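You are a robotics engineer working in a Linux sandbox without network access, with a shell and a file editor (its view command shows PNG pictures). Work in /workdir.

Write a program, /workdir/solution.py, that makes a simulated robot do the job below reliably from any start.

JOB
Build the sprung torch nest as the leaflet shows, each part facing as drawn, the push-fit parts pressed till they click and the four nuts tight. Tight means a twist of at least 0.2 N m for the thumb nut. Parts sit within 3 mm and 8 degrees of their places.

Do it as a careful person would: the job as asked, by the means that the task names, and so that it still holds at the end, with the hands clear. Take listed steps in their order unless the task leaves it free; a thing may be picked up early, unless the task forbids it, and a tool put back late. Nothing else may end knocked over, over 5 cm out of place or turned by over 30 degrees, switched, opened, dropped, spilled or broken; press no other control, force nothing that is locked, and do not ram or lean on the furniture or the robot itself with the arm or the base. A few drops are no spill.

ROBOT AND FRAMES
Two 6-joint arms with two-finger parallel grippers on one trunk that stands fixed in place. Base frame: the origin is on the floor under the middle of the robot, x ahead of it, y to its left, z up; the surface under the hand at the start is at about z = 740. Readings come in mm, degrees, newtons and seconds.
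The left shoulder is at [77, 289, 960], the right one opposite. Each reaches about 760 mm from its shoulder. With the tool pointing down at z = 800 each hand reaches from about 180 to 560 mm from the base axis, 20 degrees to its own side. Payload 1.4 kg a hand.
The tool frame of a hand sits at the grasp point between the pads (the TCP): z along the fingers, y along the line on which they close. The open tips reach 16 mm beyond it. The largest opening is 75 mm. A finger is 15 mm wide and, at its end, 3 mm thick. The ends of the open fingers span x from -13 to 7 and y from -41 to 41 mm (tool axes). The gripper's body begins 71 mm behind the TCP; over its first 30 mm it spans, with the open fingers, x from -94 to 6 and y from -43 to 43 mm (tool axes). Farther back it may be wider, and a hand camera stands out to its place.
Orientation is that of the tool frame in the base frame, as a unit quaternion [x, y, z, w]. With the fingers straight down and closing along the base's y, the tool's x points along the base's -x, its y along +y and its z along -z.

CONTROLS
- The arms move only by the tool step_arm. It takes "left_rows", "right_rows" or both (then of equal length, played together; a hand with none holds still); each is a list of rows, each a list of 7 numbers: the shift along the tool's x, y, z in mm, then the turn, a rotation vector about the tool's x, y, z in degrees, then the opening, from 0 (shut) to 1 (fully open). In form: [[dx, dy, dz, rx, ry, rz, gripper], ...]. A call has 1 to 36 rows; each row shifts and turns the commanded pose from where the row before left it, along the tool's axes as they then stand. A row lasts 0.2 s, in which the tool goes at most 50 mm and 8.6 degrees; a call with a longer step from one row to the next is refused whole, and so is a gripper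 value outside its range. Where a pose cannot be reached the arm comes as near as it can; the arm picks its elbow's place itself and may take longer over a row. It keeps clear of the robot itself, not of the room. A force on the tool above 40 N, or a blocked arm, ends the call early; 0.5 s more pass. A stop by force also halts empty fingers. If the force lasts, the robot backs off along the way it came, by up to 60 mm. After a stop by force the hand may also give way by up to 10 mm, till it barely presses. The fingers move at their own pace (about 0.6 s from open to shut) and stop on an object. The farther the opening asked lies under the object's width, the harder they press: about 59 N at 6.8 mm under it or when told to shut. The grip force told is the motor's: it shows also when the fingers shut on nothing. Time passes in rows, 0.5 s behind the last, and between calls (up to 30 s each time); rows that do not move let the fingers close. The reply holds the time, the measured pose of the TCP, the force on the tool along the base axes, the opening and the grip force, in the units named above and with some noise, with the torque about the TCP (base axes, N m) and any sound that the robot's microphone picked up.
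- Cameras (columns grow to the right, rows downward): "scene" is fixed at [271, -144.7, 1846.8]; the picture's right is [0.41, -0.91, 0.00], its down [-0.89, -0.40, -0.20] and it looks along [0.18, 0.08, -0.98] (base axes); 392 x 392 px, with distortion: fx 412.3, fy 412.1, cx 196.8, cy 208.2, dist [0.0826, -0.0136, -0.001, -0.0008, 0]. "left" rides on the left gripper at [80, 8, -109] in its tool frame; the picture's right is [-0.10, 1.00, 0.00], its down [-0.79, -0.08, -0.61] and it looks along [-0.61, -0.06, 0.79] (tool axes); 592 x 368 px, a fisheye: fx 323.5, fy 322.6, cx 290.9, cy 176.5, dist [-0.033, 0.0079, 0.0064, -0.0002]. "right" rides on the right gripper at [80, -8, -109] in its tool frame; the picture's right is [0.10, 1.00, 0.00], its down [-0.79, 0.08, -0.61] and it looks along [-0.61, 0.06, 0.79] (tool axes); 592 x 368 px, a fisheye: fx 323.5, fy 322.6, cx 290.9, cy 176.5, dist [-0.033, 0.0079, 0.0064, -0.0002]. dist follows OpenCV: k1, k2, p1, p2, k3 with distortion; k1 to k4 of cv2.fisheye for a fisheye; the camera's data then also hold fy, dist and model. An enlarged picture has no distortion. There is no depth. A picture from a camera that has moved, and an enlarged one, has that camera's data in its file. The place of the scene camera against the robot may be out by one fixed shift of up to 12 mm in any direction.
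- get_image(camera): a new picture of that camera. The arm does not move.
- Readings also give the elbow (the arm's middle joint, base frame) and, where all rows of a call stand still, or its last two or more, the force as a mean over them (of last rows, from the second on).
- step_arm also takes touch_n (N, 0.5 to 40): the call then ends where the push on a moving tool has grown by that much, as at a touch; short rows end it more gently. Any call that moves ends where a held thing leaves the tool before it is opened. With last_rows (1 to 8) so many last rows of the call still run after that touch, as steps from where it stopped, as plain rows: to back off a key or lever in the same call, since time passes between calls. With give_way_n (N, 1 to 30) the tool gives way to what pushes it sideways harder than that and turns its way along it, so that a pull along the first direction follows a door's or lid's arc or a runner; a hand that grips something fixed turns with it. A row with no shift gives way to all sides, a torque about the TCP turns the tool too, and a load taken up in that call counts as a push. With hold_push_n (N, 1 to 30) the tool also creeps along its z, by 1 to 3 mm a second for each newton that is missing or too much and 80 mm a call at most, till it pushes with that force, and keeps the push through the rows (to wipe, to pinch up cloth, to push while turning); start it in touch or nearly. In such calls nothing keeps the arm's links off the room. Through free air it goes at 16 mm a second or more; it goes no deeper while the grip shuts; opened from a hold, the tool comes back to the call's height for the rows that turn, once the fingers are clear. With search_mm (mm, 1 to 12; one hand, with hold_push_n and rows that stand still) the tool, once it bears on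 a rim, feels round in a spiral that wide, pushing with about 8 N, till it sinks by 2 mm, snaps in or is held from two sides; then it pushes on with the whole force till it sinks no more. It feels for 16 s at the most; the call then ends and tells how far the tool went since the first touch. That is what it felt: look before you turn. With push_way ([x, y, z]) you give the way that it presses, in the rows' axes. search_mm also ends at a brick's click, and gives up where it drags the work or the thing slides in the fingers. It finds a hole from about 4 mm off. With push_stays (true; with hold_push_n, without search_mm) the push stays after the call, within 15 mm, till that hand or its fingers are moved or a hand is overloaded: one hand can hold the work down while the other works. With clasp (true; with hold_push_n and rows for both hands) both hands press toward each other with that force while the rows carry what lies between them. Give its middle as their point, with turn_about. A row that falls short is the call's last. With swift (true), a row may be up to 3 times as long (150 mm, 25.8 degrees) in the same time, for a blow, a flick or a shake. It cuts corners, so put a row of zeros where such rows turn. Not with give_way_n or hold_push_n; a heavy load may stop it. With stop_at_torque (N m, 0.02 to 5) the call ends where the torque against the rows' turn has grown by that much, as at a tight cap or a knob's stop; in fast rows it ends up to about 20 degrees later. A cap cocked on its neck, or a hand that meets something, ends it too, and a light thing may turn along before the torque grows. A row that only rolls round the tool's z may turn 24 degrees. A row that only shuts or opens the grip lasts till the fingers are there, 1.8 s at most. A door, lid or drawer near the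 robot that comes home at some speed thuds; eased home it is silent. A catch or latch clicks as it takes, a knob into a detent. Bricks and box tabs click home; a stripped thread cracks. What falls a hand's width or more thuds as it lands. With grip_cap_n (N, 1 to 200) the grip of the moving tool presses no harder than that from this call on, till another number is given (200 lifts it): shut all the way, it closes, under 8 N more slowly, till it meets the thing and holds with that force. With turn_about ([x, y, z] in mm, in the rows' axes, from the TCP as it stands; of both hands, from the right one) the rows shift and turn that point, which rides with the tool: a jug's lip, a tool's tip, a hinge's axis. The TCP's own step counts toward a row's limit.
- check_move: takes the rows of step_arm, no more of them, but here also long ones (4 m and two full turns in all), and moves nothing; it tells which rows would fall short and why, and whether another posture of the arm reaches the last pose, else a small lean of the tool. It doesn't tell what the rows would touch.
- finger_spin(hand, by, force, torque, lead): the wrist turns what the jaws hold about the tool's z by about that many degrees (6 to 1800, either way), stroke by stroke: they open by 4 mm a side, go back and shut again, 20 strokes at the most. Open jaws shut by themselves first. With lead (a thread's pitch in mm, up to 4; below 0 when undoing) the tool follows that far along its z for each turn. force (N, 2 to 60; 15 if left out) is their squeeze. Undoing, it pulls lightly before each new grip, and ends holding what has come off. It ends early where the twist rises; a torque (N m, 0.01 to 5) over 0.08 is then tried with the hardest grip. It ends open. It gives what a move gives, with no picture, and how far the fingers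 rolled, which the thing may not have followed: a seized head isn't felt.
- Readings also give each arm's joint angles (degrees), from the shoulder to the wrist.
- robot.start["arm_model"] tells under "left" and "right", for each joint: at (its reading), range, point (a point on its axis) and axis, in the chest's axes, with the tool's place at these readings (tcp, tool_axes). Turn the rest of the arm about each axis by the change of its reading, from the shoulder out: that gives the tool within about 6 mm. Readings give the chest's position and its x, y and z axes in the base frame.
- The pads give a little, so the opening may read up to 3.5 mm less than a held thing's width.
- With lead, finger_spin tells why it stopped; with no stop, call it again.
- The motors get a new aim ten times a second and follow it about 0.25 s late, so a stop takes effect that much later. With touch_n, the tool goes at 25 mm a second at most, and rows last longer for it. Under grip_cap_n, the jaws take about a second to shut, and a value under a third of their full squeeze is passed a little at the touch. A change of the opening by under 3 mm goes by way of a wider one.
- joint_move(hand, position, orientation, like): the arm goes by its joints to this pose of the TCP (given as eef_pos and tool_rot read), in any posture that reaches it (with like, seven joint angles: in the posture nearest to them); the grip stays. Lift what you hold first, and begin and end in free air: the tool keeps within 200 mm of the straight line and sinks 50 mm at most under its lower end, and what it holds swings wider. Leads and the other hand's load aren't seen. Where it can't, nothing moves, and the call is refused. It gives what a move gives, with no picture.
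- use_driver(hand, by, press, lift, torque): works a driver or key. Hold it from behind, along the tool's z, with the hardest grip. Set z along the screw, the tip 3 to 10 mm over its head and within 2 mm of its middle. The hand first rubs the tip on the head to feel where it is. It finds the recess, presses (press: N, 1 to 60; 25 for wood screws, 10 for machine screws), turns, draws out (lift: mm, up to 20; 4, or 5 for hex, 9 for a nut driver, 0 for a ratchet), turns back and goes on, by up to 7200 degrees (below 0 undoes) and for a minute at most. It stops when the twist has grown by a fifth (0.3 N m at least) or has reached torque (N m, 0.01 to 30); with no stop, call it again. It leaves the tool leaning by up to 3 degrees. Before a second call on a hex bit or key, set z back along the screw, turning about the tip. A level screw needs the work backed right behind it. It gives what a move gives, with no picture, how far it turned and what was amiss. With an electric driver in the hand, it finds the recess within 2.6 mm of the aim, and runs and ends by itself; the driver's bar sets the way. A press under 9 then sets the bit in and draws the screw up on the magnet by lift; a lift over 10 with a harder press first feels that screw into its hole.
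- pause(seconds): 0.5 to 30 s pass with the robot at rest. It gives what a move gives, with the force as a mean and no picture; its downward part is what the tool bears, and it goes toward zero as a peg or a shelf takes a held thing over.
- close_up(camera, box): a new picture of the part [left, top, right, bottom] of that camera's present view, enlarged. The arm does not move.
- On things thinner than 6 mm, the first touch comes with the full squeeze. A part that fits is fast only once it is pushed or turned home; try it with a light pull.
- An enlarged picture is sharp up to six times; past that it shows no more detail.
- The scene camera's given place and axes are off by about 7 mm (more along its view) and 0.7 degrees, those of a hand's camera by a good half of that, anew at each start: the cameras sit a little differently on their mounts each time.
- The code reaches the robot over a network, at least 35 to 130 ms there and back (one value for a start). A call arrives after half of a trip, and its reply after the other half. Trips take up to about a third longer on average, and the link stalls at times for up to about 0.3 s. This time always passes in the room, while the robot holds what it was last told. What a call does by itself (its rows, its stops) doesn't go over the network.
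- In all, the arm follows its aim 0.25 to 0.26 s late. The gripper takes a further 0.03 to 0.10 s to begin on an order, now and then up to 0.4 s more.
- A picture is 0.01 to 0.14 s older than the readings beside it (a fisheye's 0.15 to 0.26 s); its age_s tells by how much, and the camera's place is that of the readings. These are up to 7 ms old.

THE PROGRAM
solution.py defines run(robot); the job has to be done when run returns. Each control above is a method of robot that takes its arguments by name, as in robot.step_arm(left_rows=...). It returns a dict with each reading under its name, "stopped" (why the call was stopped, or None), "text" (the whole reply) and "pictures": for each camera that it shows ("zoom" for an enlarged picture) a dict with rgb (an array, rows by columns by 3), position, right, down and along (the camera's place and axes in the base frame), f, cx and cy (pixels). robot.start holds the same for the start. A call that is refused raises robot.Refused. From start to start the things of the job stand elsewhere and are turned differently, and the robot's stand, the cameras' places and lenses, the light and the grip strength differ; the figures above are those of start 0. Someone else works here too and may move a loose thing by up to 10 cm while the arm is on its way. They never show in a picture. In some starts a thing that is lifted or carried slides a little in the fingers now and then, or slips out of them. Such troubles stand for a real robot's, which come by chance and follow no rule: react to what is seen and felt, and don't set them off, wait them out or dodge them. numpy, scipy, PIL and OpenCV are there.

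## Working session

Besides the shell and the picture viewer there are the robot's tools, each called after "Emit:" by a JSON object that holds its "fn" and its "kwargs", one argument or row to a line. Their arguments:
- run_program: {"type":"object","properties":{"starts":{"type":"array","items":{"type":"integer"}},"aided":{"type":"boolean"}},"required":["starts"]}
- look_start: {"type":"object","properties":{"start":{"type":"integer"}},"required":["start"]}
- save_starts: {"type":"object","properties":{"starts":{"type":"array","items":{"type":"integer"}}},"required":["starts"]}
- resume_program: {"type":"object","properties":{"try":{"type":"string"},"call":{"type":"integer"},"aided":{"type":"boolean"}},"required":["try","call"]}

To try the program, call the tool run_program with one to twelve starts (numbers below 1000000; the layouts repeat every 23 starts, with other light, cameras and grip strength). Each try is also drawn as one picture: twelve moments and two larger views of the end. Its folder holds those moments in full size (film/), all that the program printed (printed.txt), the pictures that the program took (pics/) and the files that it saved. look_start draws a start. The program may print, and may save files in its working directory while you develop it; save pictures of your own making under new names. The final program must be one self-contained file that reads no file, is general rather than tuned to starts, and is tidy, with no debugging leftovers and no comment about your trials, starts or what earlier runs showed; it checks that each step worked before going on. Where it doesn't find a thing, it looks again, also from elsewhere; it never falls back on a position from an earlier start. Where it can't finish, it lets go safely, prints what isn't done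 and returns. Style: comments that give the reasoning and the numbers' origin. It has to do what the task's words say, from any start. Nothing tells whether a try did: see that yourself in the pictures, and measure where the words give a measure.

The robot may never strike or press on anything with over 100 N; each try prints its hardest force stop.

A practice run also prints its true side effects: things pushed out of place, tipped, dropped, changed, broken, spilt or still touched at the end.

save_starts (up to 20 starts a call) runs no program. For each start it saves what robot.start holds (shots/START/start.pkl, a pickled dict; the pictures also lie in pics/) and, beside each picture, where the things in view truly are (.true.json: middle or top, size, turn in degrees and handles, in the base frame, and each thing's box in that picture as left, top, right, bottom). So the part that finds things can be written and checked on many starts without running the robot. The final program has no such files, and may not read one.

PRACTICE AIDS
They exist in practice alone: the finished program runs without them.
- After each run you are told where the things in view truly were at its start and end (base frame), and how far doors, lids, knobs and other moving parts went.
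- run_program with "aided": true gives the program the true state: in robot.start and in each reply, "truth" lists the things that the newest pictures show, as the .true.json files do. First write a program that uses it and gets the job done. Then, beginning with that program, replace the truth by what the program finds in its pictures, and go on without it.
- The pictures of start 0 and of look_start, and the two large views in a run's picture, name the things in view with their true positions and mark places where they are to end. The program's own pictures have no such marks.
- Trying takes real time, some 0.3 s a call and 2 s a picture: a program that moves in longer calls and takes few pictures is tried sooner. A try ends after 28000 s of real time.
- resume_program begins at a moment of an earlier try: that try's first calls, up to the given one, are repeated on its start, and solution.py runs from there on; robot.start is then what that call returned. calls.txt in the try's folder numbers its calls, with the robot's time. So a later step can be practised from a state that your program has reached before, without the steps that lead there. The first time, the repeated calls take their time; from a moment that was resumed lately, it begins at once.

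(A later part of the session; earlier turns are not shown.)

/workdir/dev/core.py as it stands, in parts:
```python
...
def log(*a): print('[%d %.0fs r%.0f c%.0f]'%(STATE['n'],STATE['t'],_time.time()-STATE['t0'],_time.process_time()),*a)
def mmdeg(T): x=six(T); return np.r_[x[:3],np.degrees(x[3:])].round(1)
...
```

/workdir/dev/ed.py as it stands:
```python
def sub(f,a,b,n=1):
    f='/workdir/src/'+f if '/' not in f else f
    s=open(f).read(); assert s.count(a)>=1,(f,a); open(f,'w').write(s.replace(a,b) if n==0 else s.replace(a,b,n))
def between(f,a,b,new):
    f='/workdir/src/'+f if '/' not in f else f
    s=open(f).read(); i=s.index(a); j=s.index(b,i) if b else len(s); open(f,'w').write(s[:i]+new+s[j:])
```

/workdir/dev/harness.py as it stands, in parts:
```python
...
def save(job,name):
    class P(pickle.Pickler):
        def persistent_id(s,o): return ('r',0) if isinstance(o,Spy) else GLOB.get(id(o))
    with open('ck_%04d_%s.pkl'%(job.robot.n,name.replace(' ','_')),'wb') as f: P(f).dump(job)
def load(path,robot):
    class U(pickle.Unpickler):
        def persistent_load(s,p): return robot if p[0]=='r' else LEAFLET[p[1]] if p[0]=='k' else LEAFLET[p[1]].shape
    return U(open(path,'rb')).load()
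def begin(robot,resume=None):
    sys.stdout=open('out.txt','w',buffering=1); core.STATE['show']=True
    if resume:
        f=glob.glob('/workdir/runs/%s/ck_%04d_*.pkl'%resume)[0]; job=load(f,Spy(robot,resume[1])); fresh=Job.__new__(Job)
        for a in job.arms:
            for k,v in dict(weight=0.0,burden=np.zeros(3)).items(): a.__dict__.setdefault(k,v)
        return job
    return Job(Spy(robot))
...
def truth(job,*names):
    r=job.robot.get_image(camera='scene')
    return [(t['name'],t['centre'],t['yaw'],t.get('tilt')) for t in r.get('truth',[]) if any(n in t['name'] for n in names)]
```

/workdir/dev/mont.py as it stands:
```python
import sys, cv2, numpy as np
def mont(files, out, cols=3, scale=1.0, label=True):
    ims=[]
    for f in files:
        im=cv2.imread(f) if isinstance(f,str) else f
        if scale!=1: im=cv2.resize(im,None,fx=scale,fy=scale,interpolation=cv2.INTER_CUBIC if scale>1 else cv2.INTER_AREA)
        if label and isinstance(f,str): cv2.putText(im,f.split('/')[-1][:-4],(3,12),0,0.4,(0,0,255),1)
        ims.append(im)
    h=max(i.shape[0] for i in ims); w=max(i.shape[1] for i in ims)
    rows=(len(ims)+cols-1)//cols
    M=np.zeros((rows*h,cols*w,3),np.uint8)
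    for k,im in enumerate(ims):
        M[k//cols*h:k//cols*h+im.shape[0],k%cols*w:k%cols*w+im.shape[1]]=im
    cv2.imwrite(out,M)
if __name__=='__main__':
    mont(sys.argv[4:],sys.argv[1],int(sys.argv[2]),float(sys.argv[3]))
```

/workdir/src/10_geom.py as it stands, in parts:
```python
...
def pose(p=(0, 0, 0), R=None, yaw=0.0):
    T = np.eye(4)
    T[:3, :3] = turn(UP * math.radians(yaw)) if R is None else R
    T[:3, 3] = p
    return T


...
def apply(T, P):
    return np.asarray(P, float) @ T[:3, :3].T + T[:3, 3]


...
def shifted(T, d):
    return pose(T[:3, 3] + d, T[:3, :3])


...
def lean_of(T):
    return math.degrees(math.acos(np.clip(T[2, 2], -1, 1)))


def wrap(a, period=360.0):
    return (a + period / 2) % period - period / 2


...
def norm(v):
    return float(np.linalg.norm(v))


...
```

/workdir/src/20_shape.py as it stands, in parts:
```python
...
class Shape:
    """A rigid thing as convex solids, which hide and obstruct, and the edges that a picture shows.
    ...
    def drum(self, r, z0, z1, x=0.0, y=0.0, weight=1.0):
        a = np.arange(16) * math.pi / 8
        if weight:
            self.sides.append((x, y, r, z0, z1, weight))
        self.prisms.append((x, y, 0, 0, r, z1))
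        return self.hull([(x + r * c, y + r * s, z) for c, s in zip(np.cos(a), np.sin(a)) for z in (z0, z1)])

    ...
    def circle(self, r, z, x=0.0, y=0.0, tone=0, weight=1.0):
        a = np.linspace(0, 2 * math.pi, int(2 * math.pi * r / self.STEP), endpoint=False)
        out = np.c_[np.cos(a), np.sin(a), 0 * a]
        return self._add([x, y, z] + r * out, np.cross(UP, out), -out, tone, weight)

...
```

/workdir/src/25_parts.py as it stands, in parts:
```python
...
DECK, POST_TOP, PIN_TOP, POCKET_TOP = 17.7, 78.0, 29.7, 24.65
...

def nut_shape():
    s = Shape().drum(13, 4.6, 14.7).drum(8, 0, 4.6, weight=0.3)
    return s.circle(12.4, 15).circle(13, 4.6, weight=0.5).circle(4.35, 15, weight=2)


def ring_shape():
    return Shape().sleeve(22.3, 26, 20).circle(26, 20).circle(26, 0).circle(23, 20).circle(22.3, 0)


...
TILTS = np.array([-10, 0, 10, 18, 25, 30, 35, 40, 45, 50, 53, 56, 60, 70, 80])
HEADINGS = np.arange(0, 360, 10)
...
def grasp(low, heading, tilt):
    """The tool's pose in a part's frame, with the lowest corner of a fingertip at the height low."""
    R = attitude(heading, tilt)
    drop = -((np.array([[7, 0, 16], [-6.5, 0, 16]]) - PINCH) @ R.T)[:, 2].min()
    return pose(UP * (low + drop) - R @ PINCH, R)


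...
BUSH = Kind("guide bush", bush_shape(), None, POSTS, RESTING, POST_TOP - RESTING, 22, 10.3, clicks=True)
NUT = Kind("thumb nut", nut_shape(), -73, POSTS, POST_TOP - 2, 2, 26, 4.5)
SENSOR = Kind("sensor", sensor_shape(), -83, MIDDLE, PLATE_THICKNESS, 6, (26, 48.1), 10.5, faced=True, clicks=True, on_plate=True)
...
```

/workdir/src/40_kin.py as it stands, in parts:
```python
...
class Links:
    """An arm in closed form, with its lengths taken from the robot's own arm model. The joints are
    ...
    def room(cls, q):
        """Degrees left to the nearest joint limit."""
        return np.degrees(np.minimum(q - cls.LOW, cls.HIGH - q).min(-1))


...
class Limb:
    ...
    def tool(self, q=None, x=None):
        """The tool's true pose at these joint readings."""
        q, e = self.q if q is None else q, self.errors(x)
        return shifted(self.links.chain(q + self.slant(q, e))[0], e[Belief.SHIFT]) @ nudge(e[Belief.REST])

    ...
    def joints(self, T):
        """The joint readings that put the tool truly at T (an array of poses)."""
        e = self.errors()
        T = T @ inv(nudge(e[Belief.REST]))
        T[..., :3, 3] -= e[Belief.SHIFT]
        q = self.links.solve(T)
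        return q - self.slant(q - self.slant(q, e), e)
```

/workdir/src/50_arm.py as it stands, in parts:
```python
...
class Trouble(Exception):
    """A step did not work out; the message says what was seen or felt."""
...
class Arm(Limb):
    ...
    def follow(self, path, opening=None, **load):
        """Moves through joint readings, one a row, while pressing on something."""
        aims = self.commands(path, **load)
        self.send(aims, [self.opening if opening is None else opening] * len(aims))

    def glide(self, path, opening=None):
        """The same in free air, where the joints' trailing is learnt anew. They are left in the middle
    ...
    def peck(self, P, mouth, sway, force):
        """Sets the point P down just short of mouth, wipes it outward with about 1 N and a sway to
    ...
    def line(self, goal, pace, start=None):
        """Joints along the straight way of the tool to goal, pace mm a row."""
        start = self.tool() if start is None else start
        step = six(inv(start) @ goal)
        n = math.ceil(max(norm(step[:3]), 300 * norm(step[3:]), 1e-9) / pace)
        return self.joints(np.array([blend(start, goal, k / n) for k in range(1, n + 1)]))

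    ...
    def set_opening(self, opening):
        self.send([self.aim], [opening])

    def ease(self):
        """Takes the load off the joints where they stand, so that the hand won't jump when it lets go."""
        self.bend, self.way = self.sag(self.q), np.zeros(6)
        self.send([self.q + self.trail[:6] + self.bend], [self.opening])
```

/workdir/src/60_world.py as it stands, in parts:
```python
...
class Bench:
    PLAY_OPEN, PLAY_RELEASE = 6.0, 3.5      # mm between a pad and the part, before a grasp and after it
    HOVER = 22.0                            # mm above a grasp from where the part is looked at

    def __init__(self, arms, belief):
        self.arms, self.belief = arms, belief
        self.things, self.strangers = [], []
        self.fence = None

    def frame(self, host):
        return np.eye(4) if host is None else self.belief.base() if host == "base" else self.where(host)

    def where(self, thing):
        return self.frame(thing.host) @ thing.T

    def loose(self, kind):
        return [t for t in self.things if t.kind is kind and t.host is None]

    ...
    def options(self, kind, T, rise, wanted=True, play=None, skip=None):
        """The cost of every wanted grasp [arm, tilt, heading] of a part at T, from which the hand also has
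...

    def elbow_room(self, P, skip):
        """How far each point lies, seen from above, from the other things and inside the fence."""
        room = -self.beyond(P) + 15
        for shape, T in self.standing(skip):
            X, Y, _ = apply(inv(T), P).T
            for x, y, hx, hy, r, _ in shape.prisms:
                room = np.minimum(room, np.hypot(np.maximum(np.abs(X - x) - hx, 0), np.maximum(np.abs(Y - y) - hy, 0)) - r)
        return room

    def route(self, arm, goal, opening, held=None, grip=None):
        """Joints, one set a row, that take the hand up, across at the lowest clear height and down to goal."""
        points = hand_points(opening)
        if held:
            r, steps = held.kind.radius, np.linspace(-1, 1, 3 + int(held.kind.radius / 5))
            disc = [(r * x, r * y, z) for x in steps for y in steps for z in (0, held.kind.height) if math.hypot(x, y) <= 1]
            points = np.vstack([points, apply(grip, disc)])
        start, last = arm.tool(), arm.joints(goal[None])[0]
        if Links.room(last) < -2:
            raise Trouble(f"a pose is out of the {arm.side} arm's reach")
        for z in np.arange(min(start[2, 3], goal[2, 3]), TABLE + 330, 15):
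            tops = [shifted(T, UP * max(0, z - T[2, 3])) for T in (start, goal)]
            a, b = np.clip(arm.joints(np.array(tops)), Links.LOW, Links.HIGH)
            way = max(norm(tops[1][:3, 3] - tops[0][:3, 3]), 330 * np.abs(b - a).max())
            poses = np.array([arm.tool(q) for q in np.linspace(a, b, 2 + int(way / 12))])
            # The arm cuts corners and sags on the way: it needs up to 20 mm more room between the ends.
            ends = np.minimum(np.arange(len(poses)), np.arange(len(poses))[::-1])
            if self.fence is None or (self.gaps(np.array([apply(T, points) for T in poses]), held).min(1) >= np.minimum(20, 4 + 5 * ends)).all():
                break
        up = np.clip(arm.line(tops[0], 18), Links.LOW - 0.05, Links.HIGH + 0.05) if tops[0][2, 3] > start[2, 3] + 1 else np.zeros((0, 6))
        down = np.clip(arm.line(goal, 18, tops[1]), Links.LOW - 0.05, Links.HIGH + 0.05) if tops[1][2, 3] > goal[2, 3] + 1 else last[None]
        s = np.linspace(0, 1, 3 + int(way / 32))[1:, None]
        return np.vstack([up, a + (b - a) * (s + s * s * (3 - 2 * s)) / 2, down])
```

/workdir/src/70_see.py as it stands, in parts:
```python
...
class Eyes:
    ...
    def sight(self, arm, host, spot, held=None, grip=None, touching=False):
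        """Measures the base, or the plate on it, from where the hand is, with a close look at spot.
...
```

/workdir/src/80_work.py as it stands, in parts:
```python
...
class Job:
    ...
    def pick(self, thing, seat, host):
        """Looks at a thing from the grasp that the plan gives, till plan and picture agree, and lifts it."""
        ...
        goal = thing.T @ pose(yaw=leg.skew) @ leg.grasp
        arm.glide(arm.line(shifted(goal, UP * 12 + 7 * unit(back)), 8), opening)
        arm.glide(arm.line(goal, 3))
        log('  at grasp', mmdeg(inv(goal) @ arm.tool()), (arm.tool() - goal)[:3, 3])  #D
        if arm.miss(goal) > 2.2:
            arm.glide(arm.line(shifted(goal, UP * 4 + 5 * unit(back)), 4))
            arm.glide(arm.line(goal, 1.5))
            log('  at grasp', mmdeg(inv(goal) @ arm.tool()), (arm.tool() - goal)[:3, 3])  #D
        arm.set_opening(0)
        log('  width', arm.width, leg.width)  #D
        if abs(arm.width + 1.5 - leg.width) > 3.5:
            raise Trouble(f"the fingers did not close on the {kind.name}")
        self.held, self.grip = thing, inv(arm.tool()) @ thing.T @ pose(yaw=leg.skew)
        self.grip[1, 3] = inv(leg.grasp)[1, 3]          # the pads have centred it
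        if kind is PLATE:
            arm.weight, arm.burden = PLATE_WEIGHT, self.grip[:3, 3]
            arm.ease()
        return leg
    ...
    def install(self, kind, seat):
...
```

View /workdir/v/a.png

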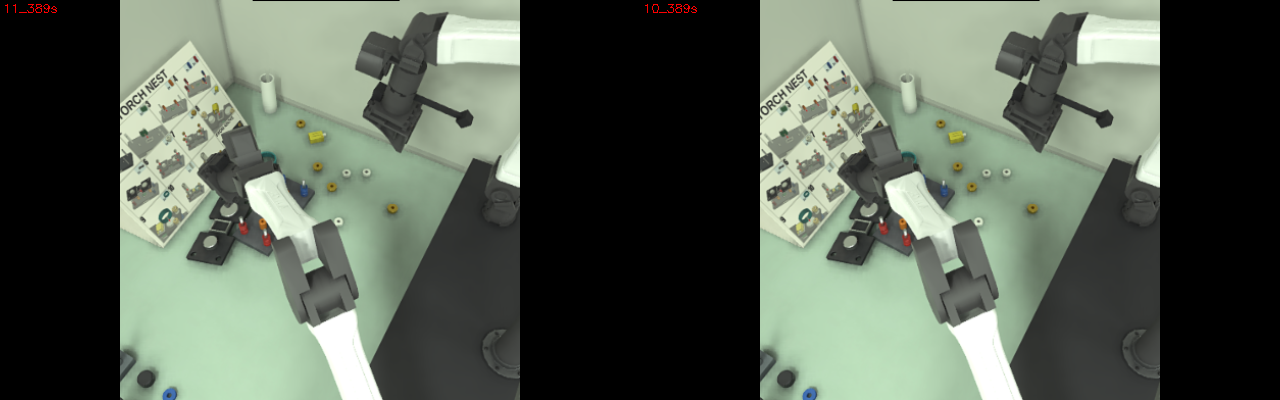

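```bash
cd /workdir; python3 - <<'E'
import sys; sys.path.insert(0,'dev')
from ed import *
sub('80_work.py','''        arm.set_opening(0)
''','''        if kind is PLATE:               # its socket's wall is only 6 mm high, so the tips go right down beside it
            arm.follow(arm.line(shifted(goal, -3 * UP), 1), force=-2 * UP)
            log('  at grasp', mmdeg(inv(goal) @ arm.tool()), (arm.tool() - goal)[:3, 3])  #D
        arm.set_opening(0)
''')
sub('60_world.py','3 + int(way / 32))[1:, None]','3 + int(way / (18 if arm.weight else 32)))[1:, None]')
E
```

```text
(no output)
```

Emit:
{"fn": "resume_program", "kwargs": {
  "try": "026_start1",
  "call": 186,
  "aided": true
}}

```text
start 1: the program ran to its end; ended at 584 s after 138 calls; force stops 0; side effects: none; picture: runs/031_start1/film.png
truly, at the start (base frame, mm): nest base middle [544.0, -113.0, 779.0], turned -91.0 degrees; die spring middle [379.0, 61.0, 755.0], turned -97.0 degrees; die spring middle [646.0, -22.0, 755.0], turned -93.0 degrees; die spring middle [551.0, 169.0, 755.0], turned -172.0 degrees; die spring middle [402.0, -20.0, 755.0], turned 103.0 degrees; nest plate middle [659.0, 138.0, 751.0], turned -91.0 degrees; guide bush middle [391.0, -169.0, 748.0], turned 155.0 degrees; guide bush middle [447.0, -108.0, 748.0], turned -63.0 degrees; guide bush middle [401.0, -347.0, 748.0], turned 88.0 degrees; guide bush middle [447.0, -319.0, 748.0], turned -106.0 degrees; limit switch middle [457.0, 220.0, 755.0], turned 74.0 degrees; stop buffer middle [448.0, 123.0, 753.0], turned 162.0 degrees; stop buffer middle [455.0, 31.0, 753.0], turned 102.0 degrees; thumb nut middle [652.0, -421.0, 747.0], turned 158.0 degrees; thumb nut middle [291.0, -274.0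, 747.0], turned -134.0 degrees; thumb nut middle [459.0, -259.0, 747.0], turned 179.0 degrees
truly, at the end (base frame, mm): nest base middle [543.0, -113.0, 779.0], turned -91.0 degrees; die spring middle [511.0, -26.0, 773.0], turned -117.0 degrees; die spring middle [576.0, -199.0, 773.0], turned -95.0 degrees; die spring middle [579.0, -27.0, 773.0], turned 177.0 degrees; die spring middle [509.0, -198.0, 773.0], turned 72.0 degrees; nest plate middle [544.0, -113.0, 799.0], turned -91.0 degrees; guide bush middle [509.0, -198.0, 796.0], turned 144.0 degrees; guide bush middle [511.0, -26.0, 796.0], turned -63.0 degrees; guide bush middle [579.0, -27.0, 796.0], turned 136.0 degrees; guide bush middle [576.0, -199.0, 796.0], turned -96.0 degrees; limit switch middle [543.0, -112.0, 776.0], turned -91.0 degrees; stop buffer middle [543.0, -165.0, 771.0], turned 131.0 degrees; stop buffer middle [544.0, -61.0, 771.0], turned 92.0 degrees; thumb nut middle [652.0, -421.0, 747.0], turned 158.0 degrees; thumb nut middle [291.0, -274.0, 747.0], turned -134.0 degrees; thumb nut middle [459.0, -259.0, 747.0], turned 179.0 degrees
```

```bash
cd /workdir; python3 dev/lg.py 031_start1 | cut -c1-600; grep "at grasp\|width" runs/031_start1/out.txt | head -4; grep pressed runs/031_start1/out.txt | sed 's/ r[0-9]* c[0-9]*\]/]/' | cut -c1-120; ls runs/031_start1/*.pkl
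```

```text
0 0s plate left last (649,139) h-1 t50 (535,-111) h-1 t50 | L0.69 h0.59/2.3 (1.9,0.8,c9.0,1°) peck (-1.8,-0.4,c-14.9,0°) (0.8,-0.6,c-23.8,1°) worst 1.0 (1.5,1.6,c-23.3,1°) worst 2.2 (-0.2,-1.1,c-27.3,0°) worst 1.4 (1.6,0.6,c-26.7,1°) worst 1.8 (0.5,-0.2,c-29.4,1°) worst 0.6 (-0.1,0.9,c-30.0,1°) SEATED
[('nest plate', [543.0, -114.0, 799.0], -91.0, 0), ('guide bush', [447.0, -108.0, 748.0], -63.0, 0), ('guide bush', [401.0, -347.0, 748.0], 88.0, 0), ('guide bush', [447.0, -319.0, 748.0], -106.0, 0)]
224 426s guide bush right last (441,-106) h30 t25 (508,-27) h29 t25 | L0.92 (1.9,0.3,c10.7,0°) peck (0.3,0.5,c-18.2,2°) down0.8 P7:0.0 P11:-0.4 P15:-0.7 P19:-1.7 P23:-2.4 (1.5,0.7,c-31.2,1°) SEATED
[('nest plate', [543.0, -113.0, 799.0], -91.0, 0), ('guide bush', [391.0, -169.0, 748.0], 155.0, 0), ('guide bush', [511.0, -26.0, 796.0], -64.0, 0), ('guide bush', [401.0, -347.0, 748.0], 88.0, 0), (
250 468s guide bush right last (386,-169) h20 t18 (508,-197) h10 t18 | L0.92 (0.9,0.1,c11.6,1°) peck (0.7,0.5,c-18.1,1°) down5.3 P7:4.3 P11:-1.5 P15:-2.0 P19:-2.4 P23:-2.8 (1.5,0.8,c-31.5,0°) SEATED
[('nest plate', [544.0, -113.0, 799.0], -91.0, 0), ('guide bush', [508.0, -198.0, 796.0], 144.0, 0), ('guide bush', [511.0, -26.0, 796.0], -64.0, 0), ('guide bush', [401.0, -347.0, 748.0], 88.0, 0), (
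275 506s guide bush right last (444,-320) h-0 t25 (573,-198) h9 t25 | L0.89 (-1.5,-0.3,c12.4,0°) peck (-0.2,0.2,c-18.2,2°) down-0.4 P7:-0.9 P11:-1.7 P15:-2.1 P19:-2.6 P23:-3.2 (0.6,0.1,c-30.7,0°) SEATED
[('nest plate', [544.0, -113.0, 799.0], -91.0, 0), ('guide bush', [509.0, -198.0, 796.0], 144.0, 0), ('guide bush', [511.0, -26.0, 796.0], -63.0, 0), ('guide bush', [401.0, -347.0, 748.0], 88.0, 0), (
300 544s guide bush right last (395,-346) h-20 t35 (574,-28) h30 t35 | L0.91 (-0.2,-1.3,c13.7,1°) peck (-0.9,0.4,c-21.7,3°) down0.2 P7:-0.8 P11:-1.5 P15:-2.2 P19:-3.0 (0.5,-0.1,c-30.5,1°) SEATED
[('nest plate', [544.0, -113.0, 799.0], -91.0, 0), ('guide bush', [509.0, -198.0, 796.0], 144.0, 0), ('guide bush', [511.0, -26.0, 796.0], -63.0, 0), ('guide bush', [579.0, -27.0, 796.0], 136.0, 0), (
[191 383s r12 c1]   at grasp [ 0.3 -0.9 -0.4  0.2 -0.1 -0.2] [-0.55 -0.84  0.01]
[192 385s r13 c1]   at grasp [ 1.   0.5  2.  -0.1 -0.  -0.1] [ 0.89  0.46 -2.08]
[193 386s r15 c1]   width 33.0 33.4
[229 439s r118 c10]   at grasp [ 0.5  0.2  0.   0.  -0.   0.1] [-0.48 -0.01 -0.2 ]
[239 457s]   pressed 7 [-0.3  1.2  0.   0.1 -0.1  0.2] [-1.8, -1.1, 4.6] []
[240 458s]   pressed 11 [-0.7  1.2 -0.4  0.1 -0.2  0.2] [2.8, 1.2, 9.8] []
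[241 460s]   pressed 15 [-0.8  0.8 -0.7  0.1 -0.2  0.2] [1.3, 0.1, 13.1] []
[242 461s]   pressed 19 [-1.1  0.7 -1.7  0.  -0.2  0.2] [0.8, 0.4, 17.2] []
[243 463s]   pressed 23 [-1.1 -0.2 -2.4  0.1 -0.1  0. ] [-0.9, -1.0, 19.4] []
[264 495s]   pressed 7 [ 0.5  1.5  4.3  0.1 -0.6  0.1] [2.7, 0.9, 8.9] []
[265 497s]   pressed 11 [ 0.1  1.1 -1.5 -0.2 -0.5 -0.1] [3.4, 0.6, 11.3] []
[266 498s]   pressed 15 [-0.2  0.5 -2.  -0.2 -0.4 -0.1] [-6.9, -1.6, 11.5] []
[267 499s]   pressed 19 [-0.3  0.8 -2.4 -0.3 -0.4 -0.1] [-5.3, -1.6, 16.5] []
[268 501s]   pressed 23 [-0.6  0.6 -2.8 -0.4 -0.4 -0.3] [-4.7, -1.5, 20.0] []
[289 533s]   pressed 7 [ 0.3  1.  -0.9 -0.2 -0.1  0.1] [3.2, 0.3, 6.3] []
[290 535s]   pressed 11 [-0.1  0.8 -1.7 -0.2 -0.1  0. ] [1.7, -0.2, 9.2] []
[291 536s]   pressed 15 [-0.6  0.8 -2.1 -0.3 -0.1  0.1] [-3.5, -1.2, 12.8] []
[292 538s]   pressed 19 [-0.9  0.7 -2.6 -0.3 -0.1  0.1] [-2.9, -0.3, 16.3] []
[293 539s]   pressed 23 [-1.1  1.  -3.2 -0.4  0.   0.1] [-1.3, -1.7, 21.3] []
[314 574s]   pressed 7 [-1.4 -1.  -0.8 -0.   0.1 -0.4] [-1.8, -0.7, 5.3] []
[315 575s]   pressed 11 [-1.3 -0.3 -1.5  0.2 -0.1 -0.5] [-1.4, -0.4, 8.9] []
[316 576s]   pressed 15 [-1.9 -0.4 -2.2  0.2  0.1 -0.4] [-4.8, -2.6, 12.2] []
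[317 578s]   pressed 19 [-2.4 -0.3 -3.   0.3  0.1 -0.4] [-5.7, -3.5, 14.8] []
runs/031_start1/ck_0223_plate.pkl
runs/031_start1/ck_0249_guide_bush.pkl
runs/031_start1/ck_0274_guide_bush.pkl
runs/031_start1/ck_0299_guide_bush.pkl
runs/031_start1/ck_0323_guide_bush.pkl
```

```bash
cd /workdir; cat > dev/t17.py <<'E'
from harness import *
class R: start=None; n=0
for run,n in (('031_start1',323),('026_start0',302),('026_start11',170),('026_start5',198)):
    job=load(glob.glob('/workdir/runs/%s/ck_%04d_*.pkl'%(run,n))[0],R()); b=job.bench
    for seat in NUT.seats:
        T=b.frame('base')@pose((*seat[:2,3],62))
        c=b.options(NUT,T,30,True,8,None if 0 else next((t for t in b.things if t.kind is BUSH and t.host and norm(t.T[:2,3]-seat[:2,3])<3),None))
        b2=[]
        for a in range(2):
            q=job.arms[a].joints(T@NUT.grasps); ok=Links.room(q)>2; ok&=np.degrees(q[...,2])>20
            b2.append(' '.join('%d:%d'%(t,10*o.sum()) for t,o in zip(TILTS,ok) if o.any() and t<=50))
        print(run,T[:2,3].round(),'L',b2[0],'| R',b2[1])
E
cd dev; python3 t17.py
```

```text
031_start1 [511. -24.] L -10:20 18:60 25:120 30:140 35:140 40:140 45:140 50:150 | R -10:30 18:110 25:140 30:150 35:150 40:150 45:150 50:150
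031_start1 [ 509. -196.] L 45:40 50:70 | R -10:110 0:240 10:220 18:220 25:220 30:200 35:200 40:190 45:180 50:180
031_start1 [ 577. -197.] L  | R -10:30 18:110 25:140 30:150 35:150 40:150 45:150 50:150
031_start1 [579. -25.] L 30:30 35:80 40:100 45:110 50:110 | R 30:50 35:90 40:110 45:110 50:120
026_start0 [ 474. -125.] L 30:50 35:90 40:100 45:110 50:110 | R -10:170 0:240 10:230 18:220 25:210 30:210 35:200 40:190 45:190 50:180
026_start0 [ 640. -171.] L  | R 30:70 35:100 40:110 45:120 50:130
026_start0 [ 658. -105.] L  | R 35:40 40:80 45:90 50:100
026_start0 [492. -59.] L 25:80 30:100 35:120 40:130 45:140 50:140 | R -10:90 0:140 10:220 18:220 25:210 30:200 35:200 40:180 45:180 50:180
026_start11 [527.  37.] L -10:30 0:10 18:120 25:150 30:150 35:160 40:160 45:160 50:160 | R 25:60 30:100 35:110 40:120 45:130 50:130
026_start11 [ 506. -134.] L 35:50 40:80 45:100 50:100 | R -10:110 0:190 10:230 18:220 25:210 30:210 35:200 40:190 45:180 50:180
026_start11 [ 574. -142.] L 50:50 | R -10:30 18:100 25:140 30:150 35:150 40:160 45:160 50:160
026_start11 [594.  29.] L 30:50 35:90 40:110 45:110 50:130 | R 35:20 40:70 45:90 50:100
026_start5 [490.   7.] L -10:40 0:40 18:160 25:160 30:160 35:160 40:160 45:160 50:160 | R -10:40 0:40 18:160 25:160 30:160 35:160 40:160 45:160 50:160
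026_start5 [ 488. -165.] L 40:60 45:80 50:100 | R -10:170 0:230 10:230 18:220 25:210 30:210 35:200 40:190 45:190 50:180
026_start5 [ 556. -166.] L 50:40 | R -10:60 0:80 10:220 18:200 25:180 30:180 35:180 40:180 45:180 50:170
026_start5 [558.   6.] L 25:30 30:90 35:110 40:110 45:130 50:130 | R 25:40 30:90 35:110 40:120 45:130 50:130
```

```bash
cd /workdir; cat > solution.py <<'E'
import sys; sys.path.insert(0,'/workdir/dev')
from harness import *
def run(robot):
    job=begin(robot,('031_start1',323))
    try:
        b=job.bench; seat=NUT.seats[1]; host='base'
        print(truth(job,'plate','bush','base'))
        thing=min(b.loose(NUT),key=lambda t:norm(t.T[:3,3]-(b.frame(host)@seat)[:3,3]))
        leg=job.pick(thing,seat,host); arm=leg.arm
        spot=apply(seat,[(0,0,2),(0,0,-15)])
        def tool_at(h,yaw=0): return b.frame(host)@shifted(leg.end,UP*h)@pose(yaw=yaw)@inv(job.grip)
        def look(t):
            job.grip=job.eyes.sight(arm,host,spot,thing,job.grip,t)
            T=inv(b.frame(host))@arm.tool()@job.grip
            r=job.robot.last; tr=[(x['centre'],x['yaw'],x['tilt']) for x in r['truth'] if 'nut' in x['name'] and x['centre'][2]>770]
            log('NUT',(T[:3,3]-[*seat[:2,3],0]).round(1),round(lean_of(T),1),tr,arm.sounds,r['right_wrist_force'],r['right_moment'])
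        point=lambda:(arm.tool()@job.grip)[:3,3]
        job.go(arm,tool_at(14,45)); look(False)
        arm.peck(point(),(tool_at(2)@job.grip)[:3,3],3,4); look(True)
        save(job,'nut_on')
        def swing(a,z,h,**load):
            path=arm.joints(np.array([tool_at(h,y) for y in np.linspace(a,z,13)[1:]]))
            arm.follow(np.vstack([path,path[-1:]]),**load)
        h=(inv(leg.end)@inv(b.frame(host))@arm.tool()@job.grip)[2,3]
        for k in range(8):
            swing(45,-45,h,force=-3*UP); look(True)
            arm.ease(); arm.set_opening(42); swing(-45,45,h); arm.set_opening(0); look(False)
            h-=0.3
        save(job,'nut_8')
    except Exception: traceback.print_exc(file=sys.stdout)
E
```

```text
(no output)
```

Emit:
{"fn": "resume_program", "kwargs": {
  "try": "031_start1",
  "call": 323,
  "aided": true
}}

```text
start 1: the program ran to its end; ended at 599 s after 9 calls; force stops 0; side effects: nf nut2 is still touched; picture: runs/032_start1/film.png
truly, at the start (base frame, mm): nest base middle [544.0, -113.0, 779.0], turned -91.0 degrees; die spring middle [379.0, 61.0, 755.0], turned -97.0 degrees; die spring middle [646.0, -22.0, 755.0], turned -93.0 degrees; die spring middle [551.0, 169.0, 755.0], turned -172.0 degrees; die spring middle [402.0, -20.0, 755.0], turned 103.0 degrees; nest plate middle [659.0, 138.0, 751.0], turned -91.0 degrees; guide bush middle [391.0, -169.0, 748.0], turned 155.0 degrees; guide bush middle [447.0, -108.0, 748.0], turned -63.0 degrees; guide bush middle [401.0, -347.0, 748.0], turned 88.0 degrees; guide bush middle [447.0, -319.0, 748.0], turned -106.0 degrees; limit switch middle [457.0, 220.0, 755.0], turned 74.0 degrees; stop buffer middle [448.0, 123.0, 753.0], turned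 162.0 degrees; stop buffer middle [455.0, 31.0, 753.0], turned 102.0 degrees; thumb nut middle [652.0, -421.0, 747.0], turned 158.0 degrees; thumb nut middle [291.0, -274.0, 747.0], turned -134.0 degrees; thumb nut middle [459.0, -259.0, 747.0], turned 179.0 degrees
truly, at the end (base frame, mm): nest base middle [543.0, -113.0, 779.0], turned -91.0 degrees; die spring middle [511.0, -26.0, 773.0], turned -117.0 degrees; die spring middle [576.0, -199.0, 773.0], turned -95.0 degrees; die spring middle [579.0, -27.0, 773.0], turned 177.0 degrees; die spring middle [509.0, -198.0, 773.0], turned 72.0 degrees; nest plate middle [544.0, -113.0, 799.0], turned -91.0 degrees; guide bush middle [509.0, -198.0, 796.0], turned 144.0 degrees; guide bush middle [511.0, -26.0, 796.0], turned -64.0 degrees; guide bush middle [579.0, -27.0, 796.0], turned 136.0 degrees; guide bush middle [577.0, -199.0, 796.0], turned -96.0 degrees; limit switch middle [544.0, -112.0, 776.0], turned -91.0 degrees; stop buffer middle [543.0, -165.0, 771.0], turned 131.0 degrees; stop buffer middle [544.0, -61.0, 771.0], turned 92.0 degrees; thumb nut middle [652.0, -421.0, 747.0], turned 158.0 degrees; thumb nut middle [291.0, -274.0, 747.0], turned -134.0 degrees; thumb nut middle [508.0, -198.0, 837.0], turned -138.0 degrees
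```

```bash
cd /workdir; cat runs/032_start1/out.txt | sed 's/ r[0-9]* c[0-9]*\]/]/'| cut -c1-250;  d=runs/032_start1/dbg; python3 dev/mont.py v/a.png 2 0.9 $d/*_locate.jpg $d/*_hand.jpg
```

```text
[('nest base', [543.0, -113.0, 779.0], -91.0, 0), ('nest plate', [544.0, -113.0, 799.0], -91.0, 0), ('guide bush', [509.0, -198.0, 796.0], 144.0, 0), ('guide bush', [511.0, -26.0, 796.0], -64.0, 0), ('guide bush', [579.0, -27.0, 796.0], 136.0, 0), ('
[324 0s] leg thumb nut right last (454,-256) h10 t18 q[ 6 38 93 34 -1 -3] (507,-196) h9 t18 q[13 42 66 57  1  4]
[326 589s] locate thumb nut [0.59 0.59 0.84] [ 4.83 -1.32 -0.06] z -0.1 yaw 0 lean 0.1
[328 594s]   at grasp [ 0.7  0.4  0.3 -0.1  0.1  0.4] [-0.63  0.31 -0.54]
[329 594s]   width 24.3 26.0
[332 599s] in hand thumb nut 0.85 [-0.3  0.2  0.3  0.1 -0.1  0. ]
[332 599s] sight 0.81 [ 1.   0.7 -0.6 -0.  -0.3 -0.1]
[332 599s]   surprise 2 [ 0.   0.  -0.1 -0.  -0.1 -0. ]
Traceback (most recent call last):
  File "solution.py", line 18, in run
    job.go(arm,tool_at(14,45)); look(False)
                                ~~~~^^^^^^^
  File "solution.py", line 16, in look
    log('NUT',(T[:3,3]-[*seat[:2,3],0]).round(1),round(lean_of(T),1),tr,arm.sounds,r['right_wrist_force'],r['right_moment'])
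                                                                                   ~^^^^^^^^^^^^^^^^^^^^^
KeyError: 'right_wrist_force'
```

View /workdir/v/a.png

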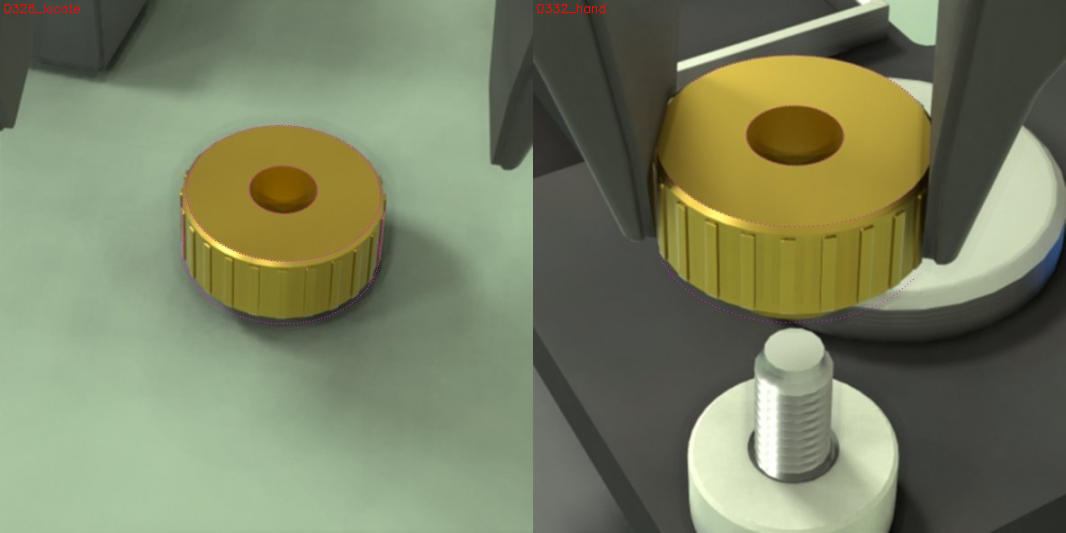

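```bash
cd /workdir; python3 - <<'E'
import sys; sys.path.insert(0,'dev')
from ed import *
between('25_parts.py','def nut_shape','def ring_shape','''def nut_shape():
    s = Shape().drum(13, 6, 14.5).drum(8, 0, 6, weight=0.3)
    return s.circle(12.4, 15).circle(13, 6, weight=0.5).circle(4.35, 15, weight=2)


''')
sub('25_parts.py','2, 26, 4.5)','2, 26, 6)')
sub('/workdir/solution.py',"r['right_wrist_force'],r['right_moment']","arm.reply['right_wrist_force'],arm.reply['right_moment']")
E
```

```text
(no output)
```

Emit:
{"fn": "resume_program", "kwargs": {
  "try": "031_start1",
  "call": 323,
  "aided": true
}}

```text
start 1: the program ran to its end; ended at 675 s after 67 calls; force stops 0; side effects: nf nut2 is still touched; picture: runs/033_start1/film.png
truly, at the start (base frame, mm): nest base middle [544.0, -113.0, 779.0], turned -91.0 degrees; die spring middle [379.0, 61.0, 755.0], turned -97.0 degrees; die spring middle [646.0, -22.0, 755.0], turned -93.0 degrees; die spring middle [551.0, 169.0, 755.0], turned -172.0 degrees; die spring middle [402.0, -20.0, 755.0], turned 103.0 degrees; nest plate middle [659.0, 138.0, 751.0], turned -91.0 degrees; guide bush middle [391.0, -169.0, 748.0], turned 155.0 degrees; guide bush middle [447.0, -108.0, 748.0], turned -63.0 degrees; guide bush middle [401.0, -347.0, 748.0], turned 88.0 degrees; guide bush middle [447.0, -319.0, 748.0], turned -106.0 degrees; limit switch middle [457.0, 220.0, 755.0], turned 74.0 degrees; stop buffer middle [448.0, 123.0, 753.0], turned 162.0 degrees; stop buffer middle [455.0, 31.0, 753.0], turned 102.0 degrees; thumb nut middle [652.0, -421.0, 747.0], turned 158.0 degrees; thumb nut middle [291.0, -274.0, 747.0], turned -134.0 degrees; thumb nut middle [459.0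, -259.0, 747.0], turned 179.0 degrees
truly, at the end (base frame, mm): nest base middle [543.0, -113.0, 779.0], turned -91.0 degrees; die spring middle [511.0, -26.0, 773.0], turned -117.0 degrees; die spring middle [576.0, -199.0, 773.0], turned -95.0 degrees; die spring middle [579.0, -27.0, 773.0], turned 177.0 degrees; die spring middle [509.0, -198.0, 773.0], turned 72.0 degrees; nest plate middle [544.0, -113.0, 799.0], turned -91.0 degrees; guide bush middle [509.0, -198.0, 796.0], turned 144.0 degrees; guide bush middle [511.0, -26.0, 796.0], turned -64.0 degrees; guide bush middle [579.0, -27.0, 796.0], turned 136.0 degrees; guide bush middle [576.0, -199.0, 796.0], turned -96.0 degrees; stop buffer middle [543.0, -165.0, 771.0], turned 131.0 degrees; thumb nut middle [652.0, -421.0, 747.0], turned 158.0 degrees; thumb nut middle [291.0, -274.0, 747.0], turned -134.0 degrees; thumb nut middle [508.0, -198.0, 817.0], turned 92.0 degrees; thumb nut middle [527.0, -302.0, 747.0], turned 109.0 degrees; sensor unit middle [584.0, -401.0, 749.0], turned -46.0 degrees
```

```bash
cd /workdir; grep "NUT\|Error\|Trouble\|Stopped" runs/033_start1/out.txt | sed 's/ r[0-9]* c[0-9]*\]/]/'| cut -c1-250; grep "heard\|stopped" runs/033_start1/texts.txt; grep "in hand" runs/033_start1/out.txt | cut -d']' -f2- | cut -c20- | tr '\n' ';'
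```

```text
[332 598s] NUT [-0.7  1.  88. ] 0.3 [([510.0, -197.0, 835.0], -138.0, 0)] [] [4.4, 1.6, -0.4] [-0.02, 0.01, 0.03]
[336 608s] NUT [ 0.9 -0.8 72.1] 0.7 [([508.0, -198.0, 819.0], -138.0, 0)] [] [-5.8, -1.2, 5.9] [-0.01, -0.16, 0.09]
[339 613s] NUT [-0.9 -0.1 71.9] 0.8 [([508.0, -198.0, 818.0], 132.0, 0)] [] [-4.6, -2.5, 2.6] [0.04, -0.05, 0.08]
[345 620s] NUT [ 0.6 -0.6 71.6] 0.1 [([508.0, -198.0, 818.0], 132.0, 0)] [] [-1.1, -0.3, 0.5] [0.0, -0.04, 0.03]
[348 624s] NUT [-1.1  0.2 71.5] 0.6 [([508.0, -198.0, 818.0], 42.0, 0)] [] [-3.2, -0.7, 2.1] [-0.13, 0.24, 0.05]
[354 631s] NUT [ 0.8 -0.8 71.5] 0.1 [([508.0, -198.0, 818.0], 42.0, 0)] [] [-6.2, -0.8, -1.0] [-0.01, -0.14, -0.01]
[357 635s] NUT [-1.4 -0.1 71.7] 0.7 [([508.0, -198.0, 818.0], -47.0, 0)] [] [-2.4, -0.8, 3.2] [-0.17, 0.21, 0.07]
[363 642s] NUT [ 0.9 -0.8 71.2] 0.1 [([508.0, -198.0, 818.0], -48.0, 0)] [] [-5.2, 0.7, -0.2] [-0.07, -0.1, -0.06]
[366 646s] NUT [-1.3 -0.2 71.6] 0.8 [([508.0, -198.0, 818.0], -137.0, 0)] [] [-4.0, -1.2, 1.9] [-0.11, 0.09, 0.08]
[372 653s] NUT [ 1.4 -1.1 71.3] 0.5 [([508.0, -198.0, 818.0], -137.0, 0)] [] [-5.8, 0.1, -0.3] [-0.12, -0.23, -0.04]
[375 657s] NUT [-1.2 -0.3 71. ] 0.6 [([508.0, -198.0, 817.0], 133.0, 0)] [] [-3.6, -1.3, 3.7] [0.01, 0.12, 0.08]
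[381 664s] NUT [ 1.7 -1.3 71.2] 0.4 [([508.0, -198.0, 817.0], 134.0, 0)] [] [-3.1, 0.2, -0.2] [-0.12, -0.09, -0.06]
[384 668s] NUT [-1.3 -0.4 70.9] 0.6 [([508.0, -198.0, 817.0], 44.0, 0)] [] [-4.9, -1.6, 2.6] [-0.01, 0.02, 0.08]
0.85 [ 0.6  0.3 -1.   0.1  0.3 -0. ];0.88 [ 0.  -0.2 -0.  -0.6 -0.9  0. ];0.92 [ 0.   0.   0.  -0.   0.1  0. ];0.84 [-1.1 -0.2 -1.1 -0.1  0.5  0. ];0.91 [-0.1 -0.  -0.1 -0.2  0.5 -0. ];0.88 [-1.5 -0.2 -0.4 -0.1  0.5 -0. ];0.91 [-0.  -0.  -0.  -0.3  0.1  0. ];0.85 [-2.2 -0.4 -1.   0.1  0.7 -0. ];0.9 [-0.   0.  -0.  -0.2  0.3  0. ];0.89 [-2.2 -0.5 -0.6 -0.1  0.9  0. ];0.91 [ 0.1  0.   0.1 -0.1 -0.  -0. ];0.88 [-1.1 -0.2 -0.1  0.2  0.8  0. ];0.9 [ 0.1 -0.   0.1 -0.3  0.   0. ];0.22 [-3.7  1.  -1.   0.1 -0.1  0. ];
```

```bash
cd /workdir; python3 - <<'E'
import sys; sys.path.insert(0,'dev')
from ed import *
sub('25_parts.py','POSTS, POST_TOP - 2, 2, 26, 6)','POSTS, POST_TOP - 6, 6, 26, 6)')
sub('60_world.py','''    def elbow_room(self''','''    def plan_strokes(self, nut):
        """The arm, the tilt and the headings, running clockwise, of the best stroke to turn a nut with."""
        top = self.where(nut)
        cost = np.maximum(*(self.options(NUT, shifted(top, -UP * down), 25, TILTS[:, None] <= 53, self.PLAY_TURN, nut) for down in (0, 10)))
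        best = (np.inf, None)
        for n in range(4, 16):
            windows = np.array([np.roll(cost, -k, 2) for k in range(n)])
            # Short strokes mean many new grips.
            score = windows.mean(0) + 0.3 * windows.max(0) + 50 / (n - 1)
            if score.min() < best[0]:
                a, t, h = np.unravel_index(score.argmin(), score.shape)
                best = score.min(), (self.arms[a], TILTS[t], HEADINGS[h] + np.linspace(10 * (n - 1), 0, 1 + math.ceil(10 * (n - 1) / 7.5)))
        if best[1] is None:
            raise Trouble("no hand has room to turn the thumb nut")
        return best[1]

    def elbow_room(self''')
sub('60_world.py','''    HOVER = 22.0 ''','''    PLAY_TURN = 8.0                         # the same while the open hand swings back round a nut
    HOVER = 22.0 ''')
E
cat > solution.py <<'E'
import sys; sys.path.insert(0,'/workdir/dev')
from harness import *
def run(robot):
    job=begin(robot,('031_start1',323))
    try:
        b=job.bench; seat=NUT.seats[3]; host='base'
        job.install(NUT,seat); nut=[t for t in b.things if t.kind is NUT and t.host][0]
        save(job,'nut_on')
        arm,tilt,hs=b.plan_strokes(nut); print(arm.side,tilt,hs)
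        S=arm.side
        def tools(): return np.array([b.where(nut)@grasp(NUT.low,h,tilt) for h in hs])
        def tr(): 
            r=job.robot.get_image(camera=S); return [(x['centre'],x['yaw'],x['tilt']) for x in r['truth'] if 'nut' in x['name'] and x['centre'][2]>770 or 'base' in x['name'] or 'plate' in x['name']]
        job.go(arm,shifted(tools()[0],UP*20),42)
        job.eyes.sight(arm,host,apply(seat,[(0,0,15),(0,0,-15)]))
        arm.glide(arm.line(tools()[0],4))
        ask,last,same=23.8,None,0
        for k in range(45):
            path=arm.joints(tools())
            arm.set_opening(ask); f0=arm.reply[S+'_finger_force']
            arm.follow(np.vstack([path[1:],path[-1:],path[-1:]]),force=-2*UP); r=arm.reply
            t=tr(); log('STROKE',k,ask,f0,r[S+'_finger_force'],arm.width,r[S+'_wrist_force'],r[S+'_moment'],mmdeg(inv(tools()[-1])@arm.tool()),t,arm.sounds)
            y=[x for x in t if x[0][2]>800][0]; z=y[0][2]-7.5-740; y=y[1]
            if last is not None and abs(wrap(y-last))<25:
                same+=1; ask-=0.7
                if ask<19: break
            last=y; nut.T[2,3]=z
            arm.ease(); arm.set_opening(42); arm.glide(arm.joints(tools())[::-1][1:])
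        arm.ease(); arm.set_opening(42)
    except Exception: traceback.print_exc(file=sys.stdout)
E
cd dev; python3 - <<'E'
from harness import *
class R: start=None; n=0
for run,n in (('031_start1',323),('026_start0',302),('026_start11',170)):
    job=load(glob.glob('/workdir/runs/%s/ck_%04d_*.pkl'%(run,n))[0],R()); b=job.bench
    for seat in NUT.seats:
        nut=b.loose(NUT)[0]; nut.host,nut.T='base',seat; t0=time.time()
        a,t,h=b.plan_strokes(nut); print(run,b.where(nut)[:2,3].round(),a.side,t,h[0],h[-1],len(h),round(time.time()-t0,1))
E
```

```text
031_start1 [511. -24.] right 35 180.0 60.0 17 0.1
031_start1 [ 509. -196.] right 10 180.0 40.0 20 0.1
031_start1 [ 577. -197.] right 35 170.0 40.0 19 0.1
031_start1 [579. -25.] right 45 170.0 70.0 15 0.1
026_start0 [ 474. -125.] right 10 460.0 320.0 20 0.1
026_start0 [ 640. -171.] right 45 440.0 340.0 15 0.0
026_start0 [ 658. -105.] right 50 440.0 350.0 13 0.0
026_start0 [492. -59.] right 18 470.0 330.0 20 0.1
026_start11 [527.  37.] left 35 130.0 0.0 19 0.1
026_start11 [ 506. -134.] right 18 190.0 50.0 20 0.1
026_start11 [ 574. -142.] right 35 180.0 50.0 19 0.0
026_start11 [594.  29.] left 45 120.0 20.0 15 0.0
```

Emit:
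{"fn": "resume_program", "kwargs": {
  "try": "031_start1",
  "call": 323,
  "aided": true
}}

```text
start 1: the program ran to its end; ended at 948 s after 199 calls; force stops 0; side effects: nf nut2 is still touched; picture: runs/034_start1/film.png
truly, at the start (base frame, mm): nest base middle [544.0, -113.0, 779.0], turned -91.0 degrees; die spring middle [379.0, 61.0, 755.0], turned -97.0 degrees; die spring middle [646.0, -22.0, 755.0], turned -93.0 degrees; die spring middle [551.0, 169.0, 755.0], turned -172.0 degrees; die spring middle [402.0, -20.0, 755.0], turned 103.0 degrees; nest plate middle [659.0, 138.0, 751.0], turned -91.0 degrees; guide bush middle [391.0, -169.0, 748.0], turned 155.0 degrees; guide bush middle [447.0, -108.0, 748.0], turned -63.0 degrees; guide bush middle [401.0, -347.0, 748.0], turned 88.0 degrees; guide bush middle [447.0, -319.0, 748.0], turned -106.0 degrees; limit switch middle [457.0, 220.0, 755.0], turned 74.0 degrees; stop buffer middle [448.0, 123.0, 753.0], turned 162.0 degrees; stop buffer middle [455.0, 31.0, 753.0], turned 102.0 degrees; thumb nut middle [652.0, -421.0, 747.0], turned 158.0 degrees; thumb nut middle [291.0, -274.0, 747.0], turned -134.0 degrees; thumb nut middle [459.0, -259.0, 747.0], turned 179.0 degrees
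truly, at the end (base frame, mm): nest base middle [544.0, -113.0, 779.0], turned -91.0 degrees; die spring middle [511.0, -26.0, 773.0], turned -117.0 degrees; die spring middle [579.0, -27.0, 773.0], turned 177.0 degrees; die spring middle [509.0, -198.0, 773.0], turned 72.0 degrees; nest plate middle [544.0, -113.0, 798.0], turned -91.0 degrees; guide bush middle [511.0, -26.0, 796.0], turned -64.0 degrees; guide bush middle [579.0, -27.0, 796.0], turned 132.0 degrees; guide bush middle [576.0, -199.0, 796.0], turned -96.0 degrees; stop buffer middle [543.0, -165.0, 771.0], turned 131.0 degrees; thumb nut middle [652.0, -421.0, 747.0], turned 158.0 degrees; thumb nut middle [291.0, -274.0, 747.0], turned -134.0 degrees; thumb nut middle [579.0, -27.0, 811.0], turned 160.0 degrees; thumb nut middle [527.0, -302.0, 747.0], turned 109.0 degrees; sensor unit middle [584.0, -401.0, 749.0], turned -46.0 degrees; nest ring middle [661.0, -252.0, 749.0], turned -95.0 degrees; holder tube middle [771.0, -439.0, 796.0], turned 28.0 degrees
```

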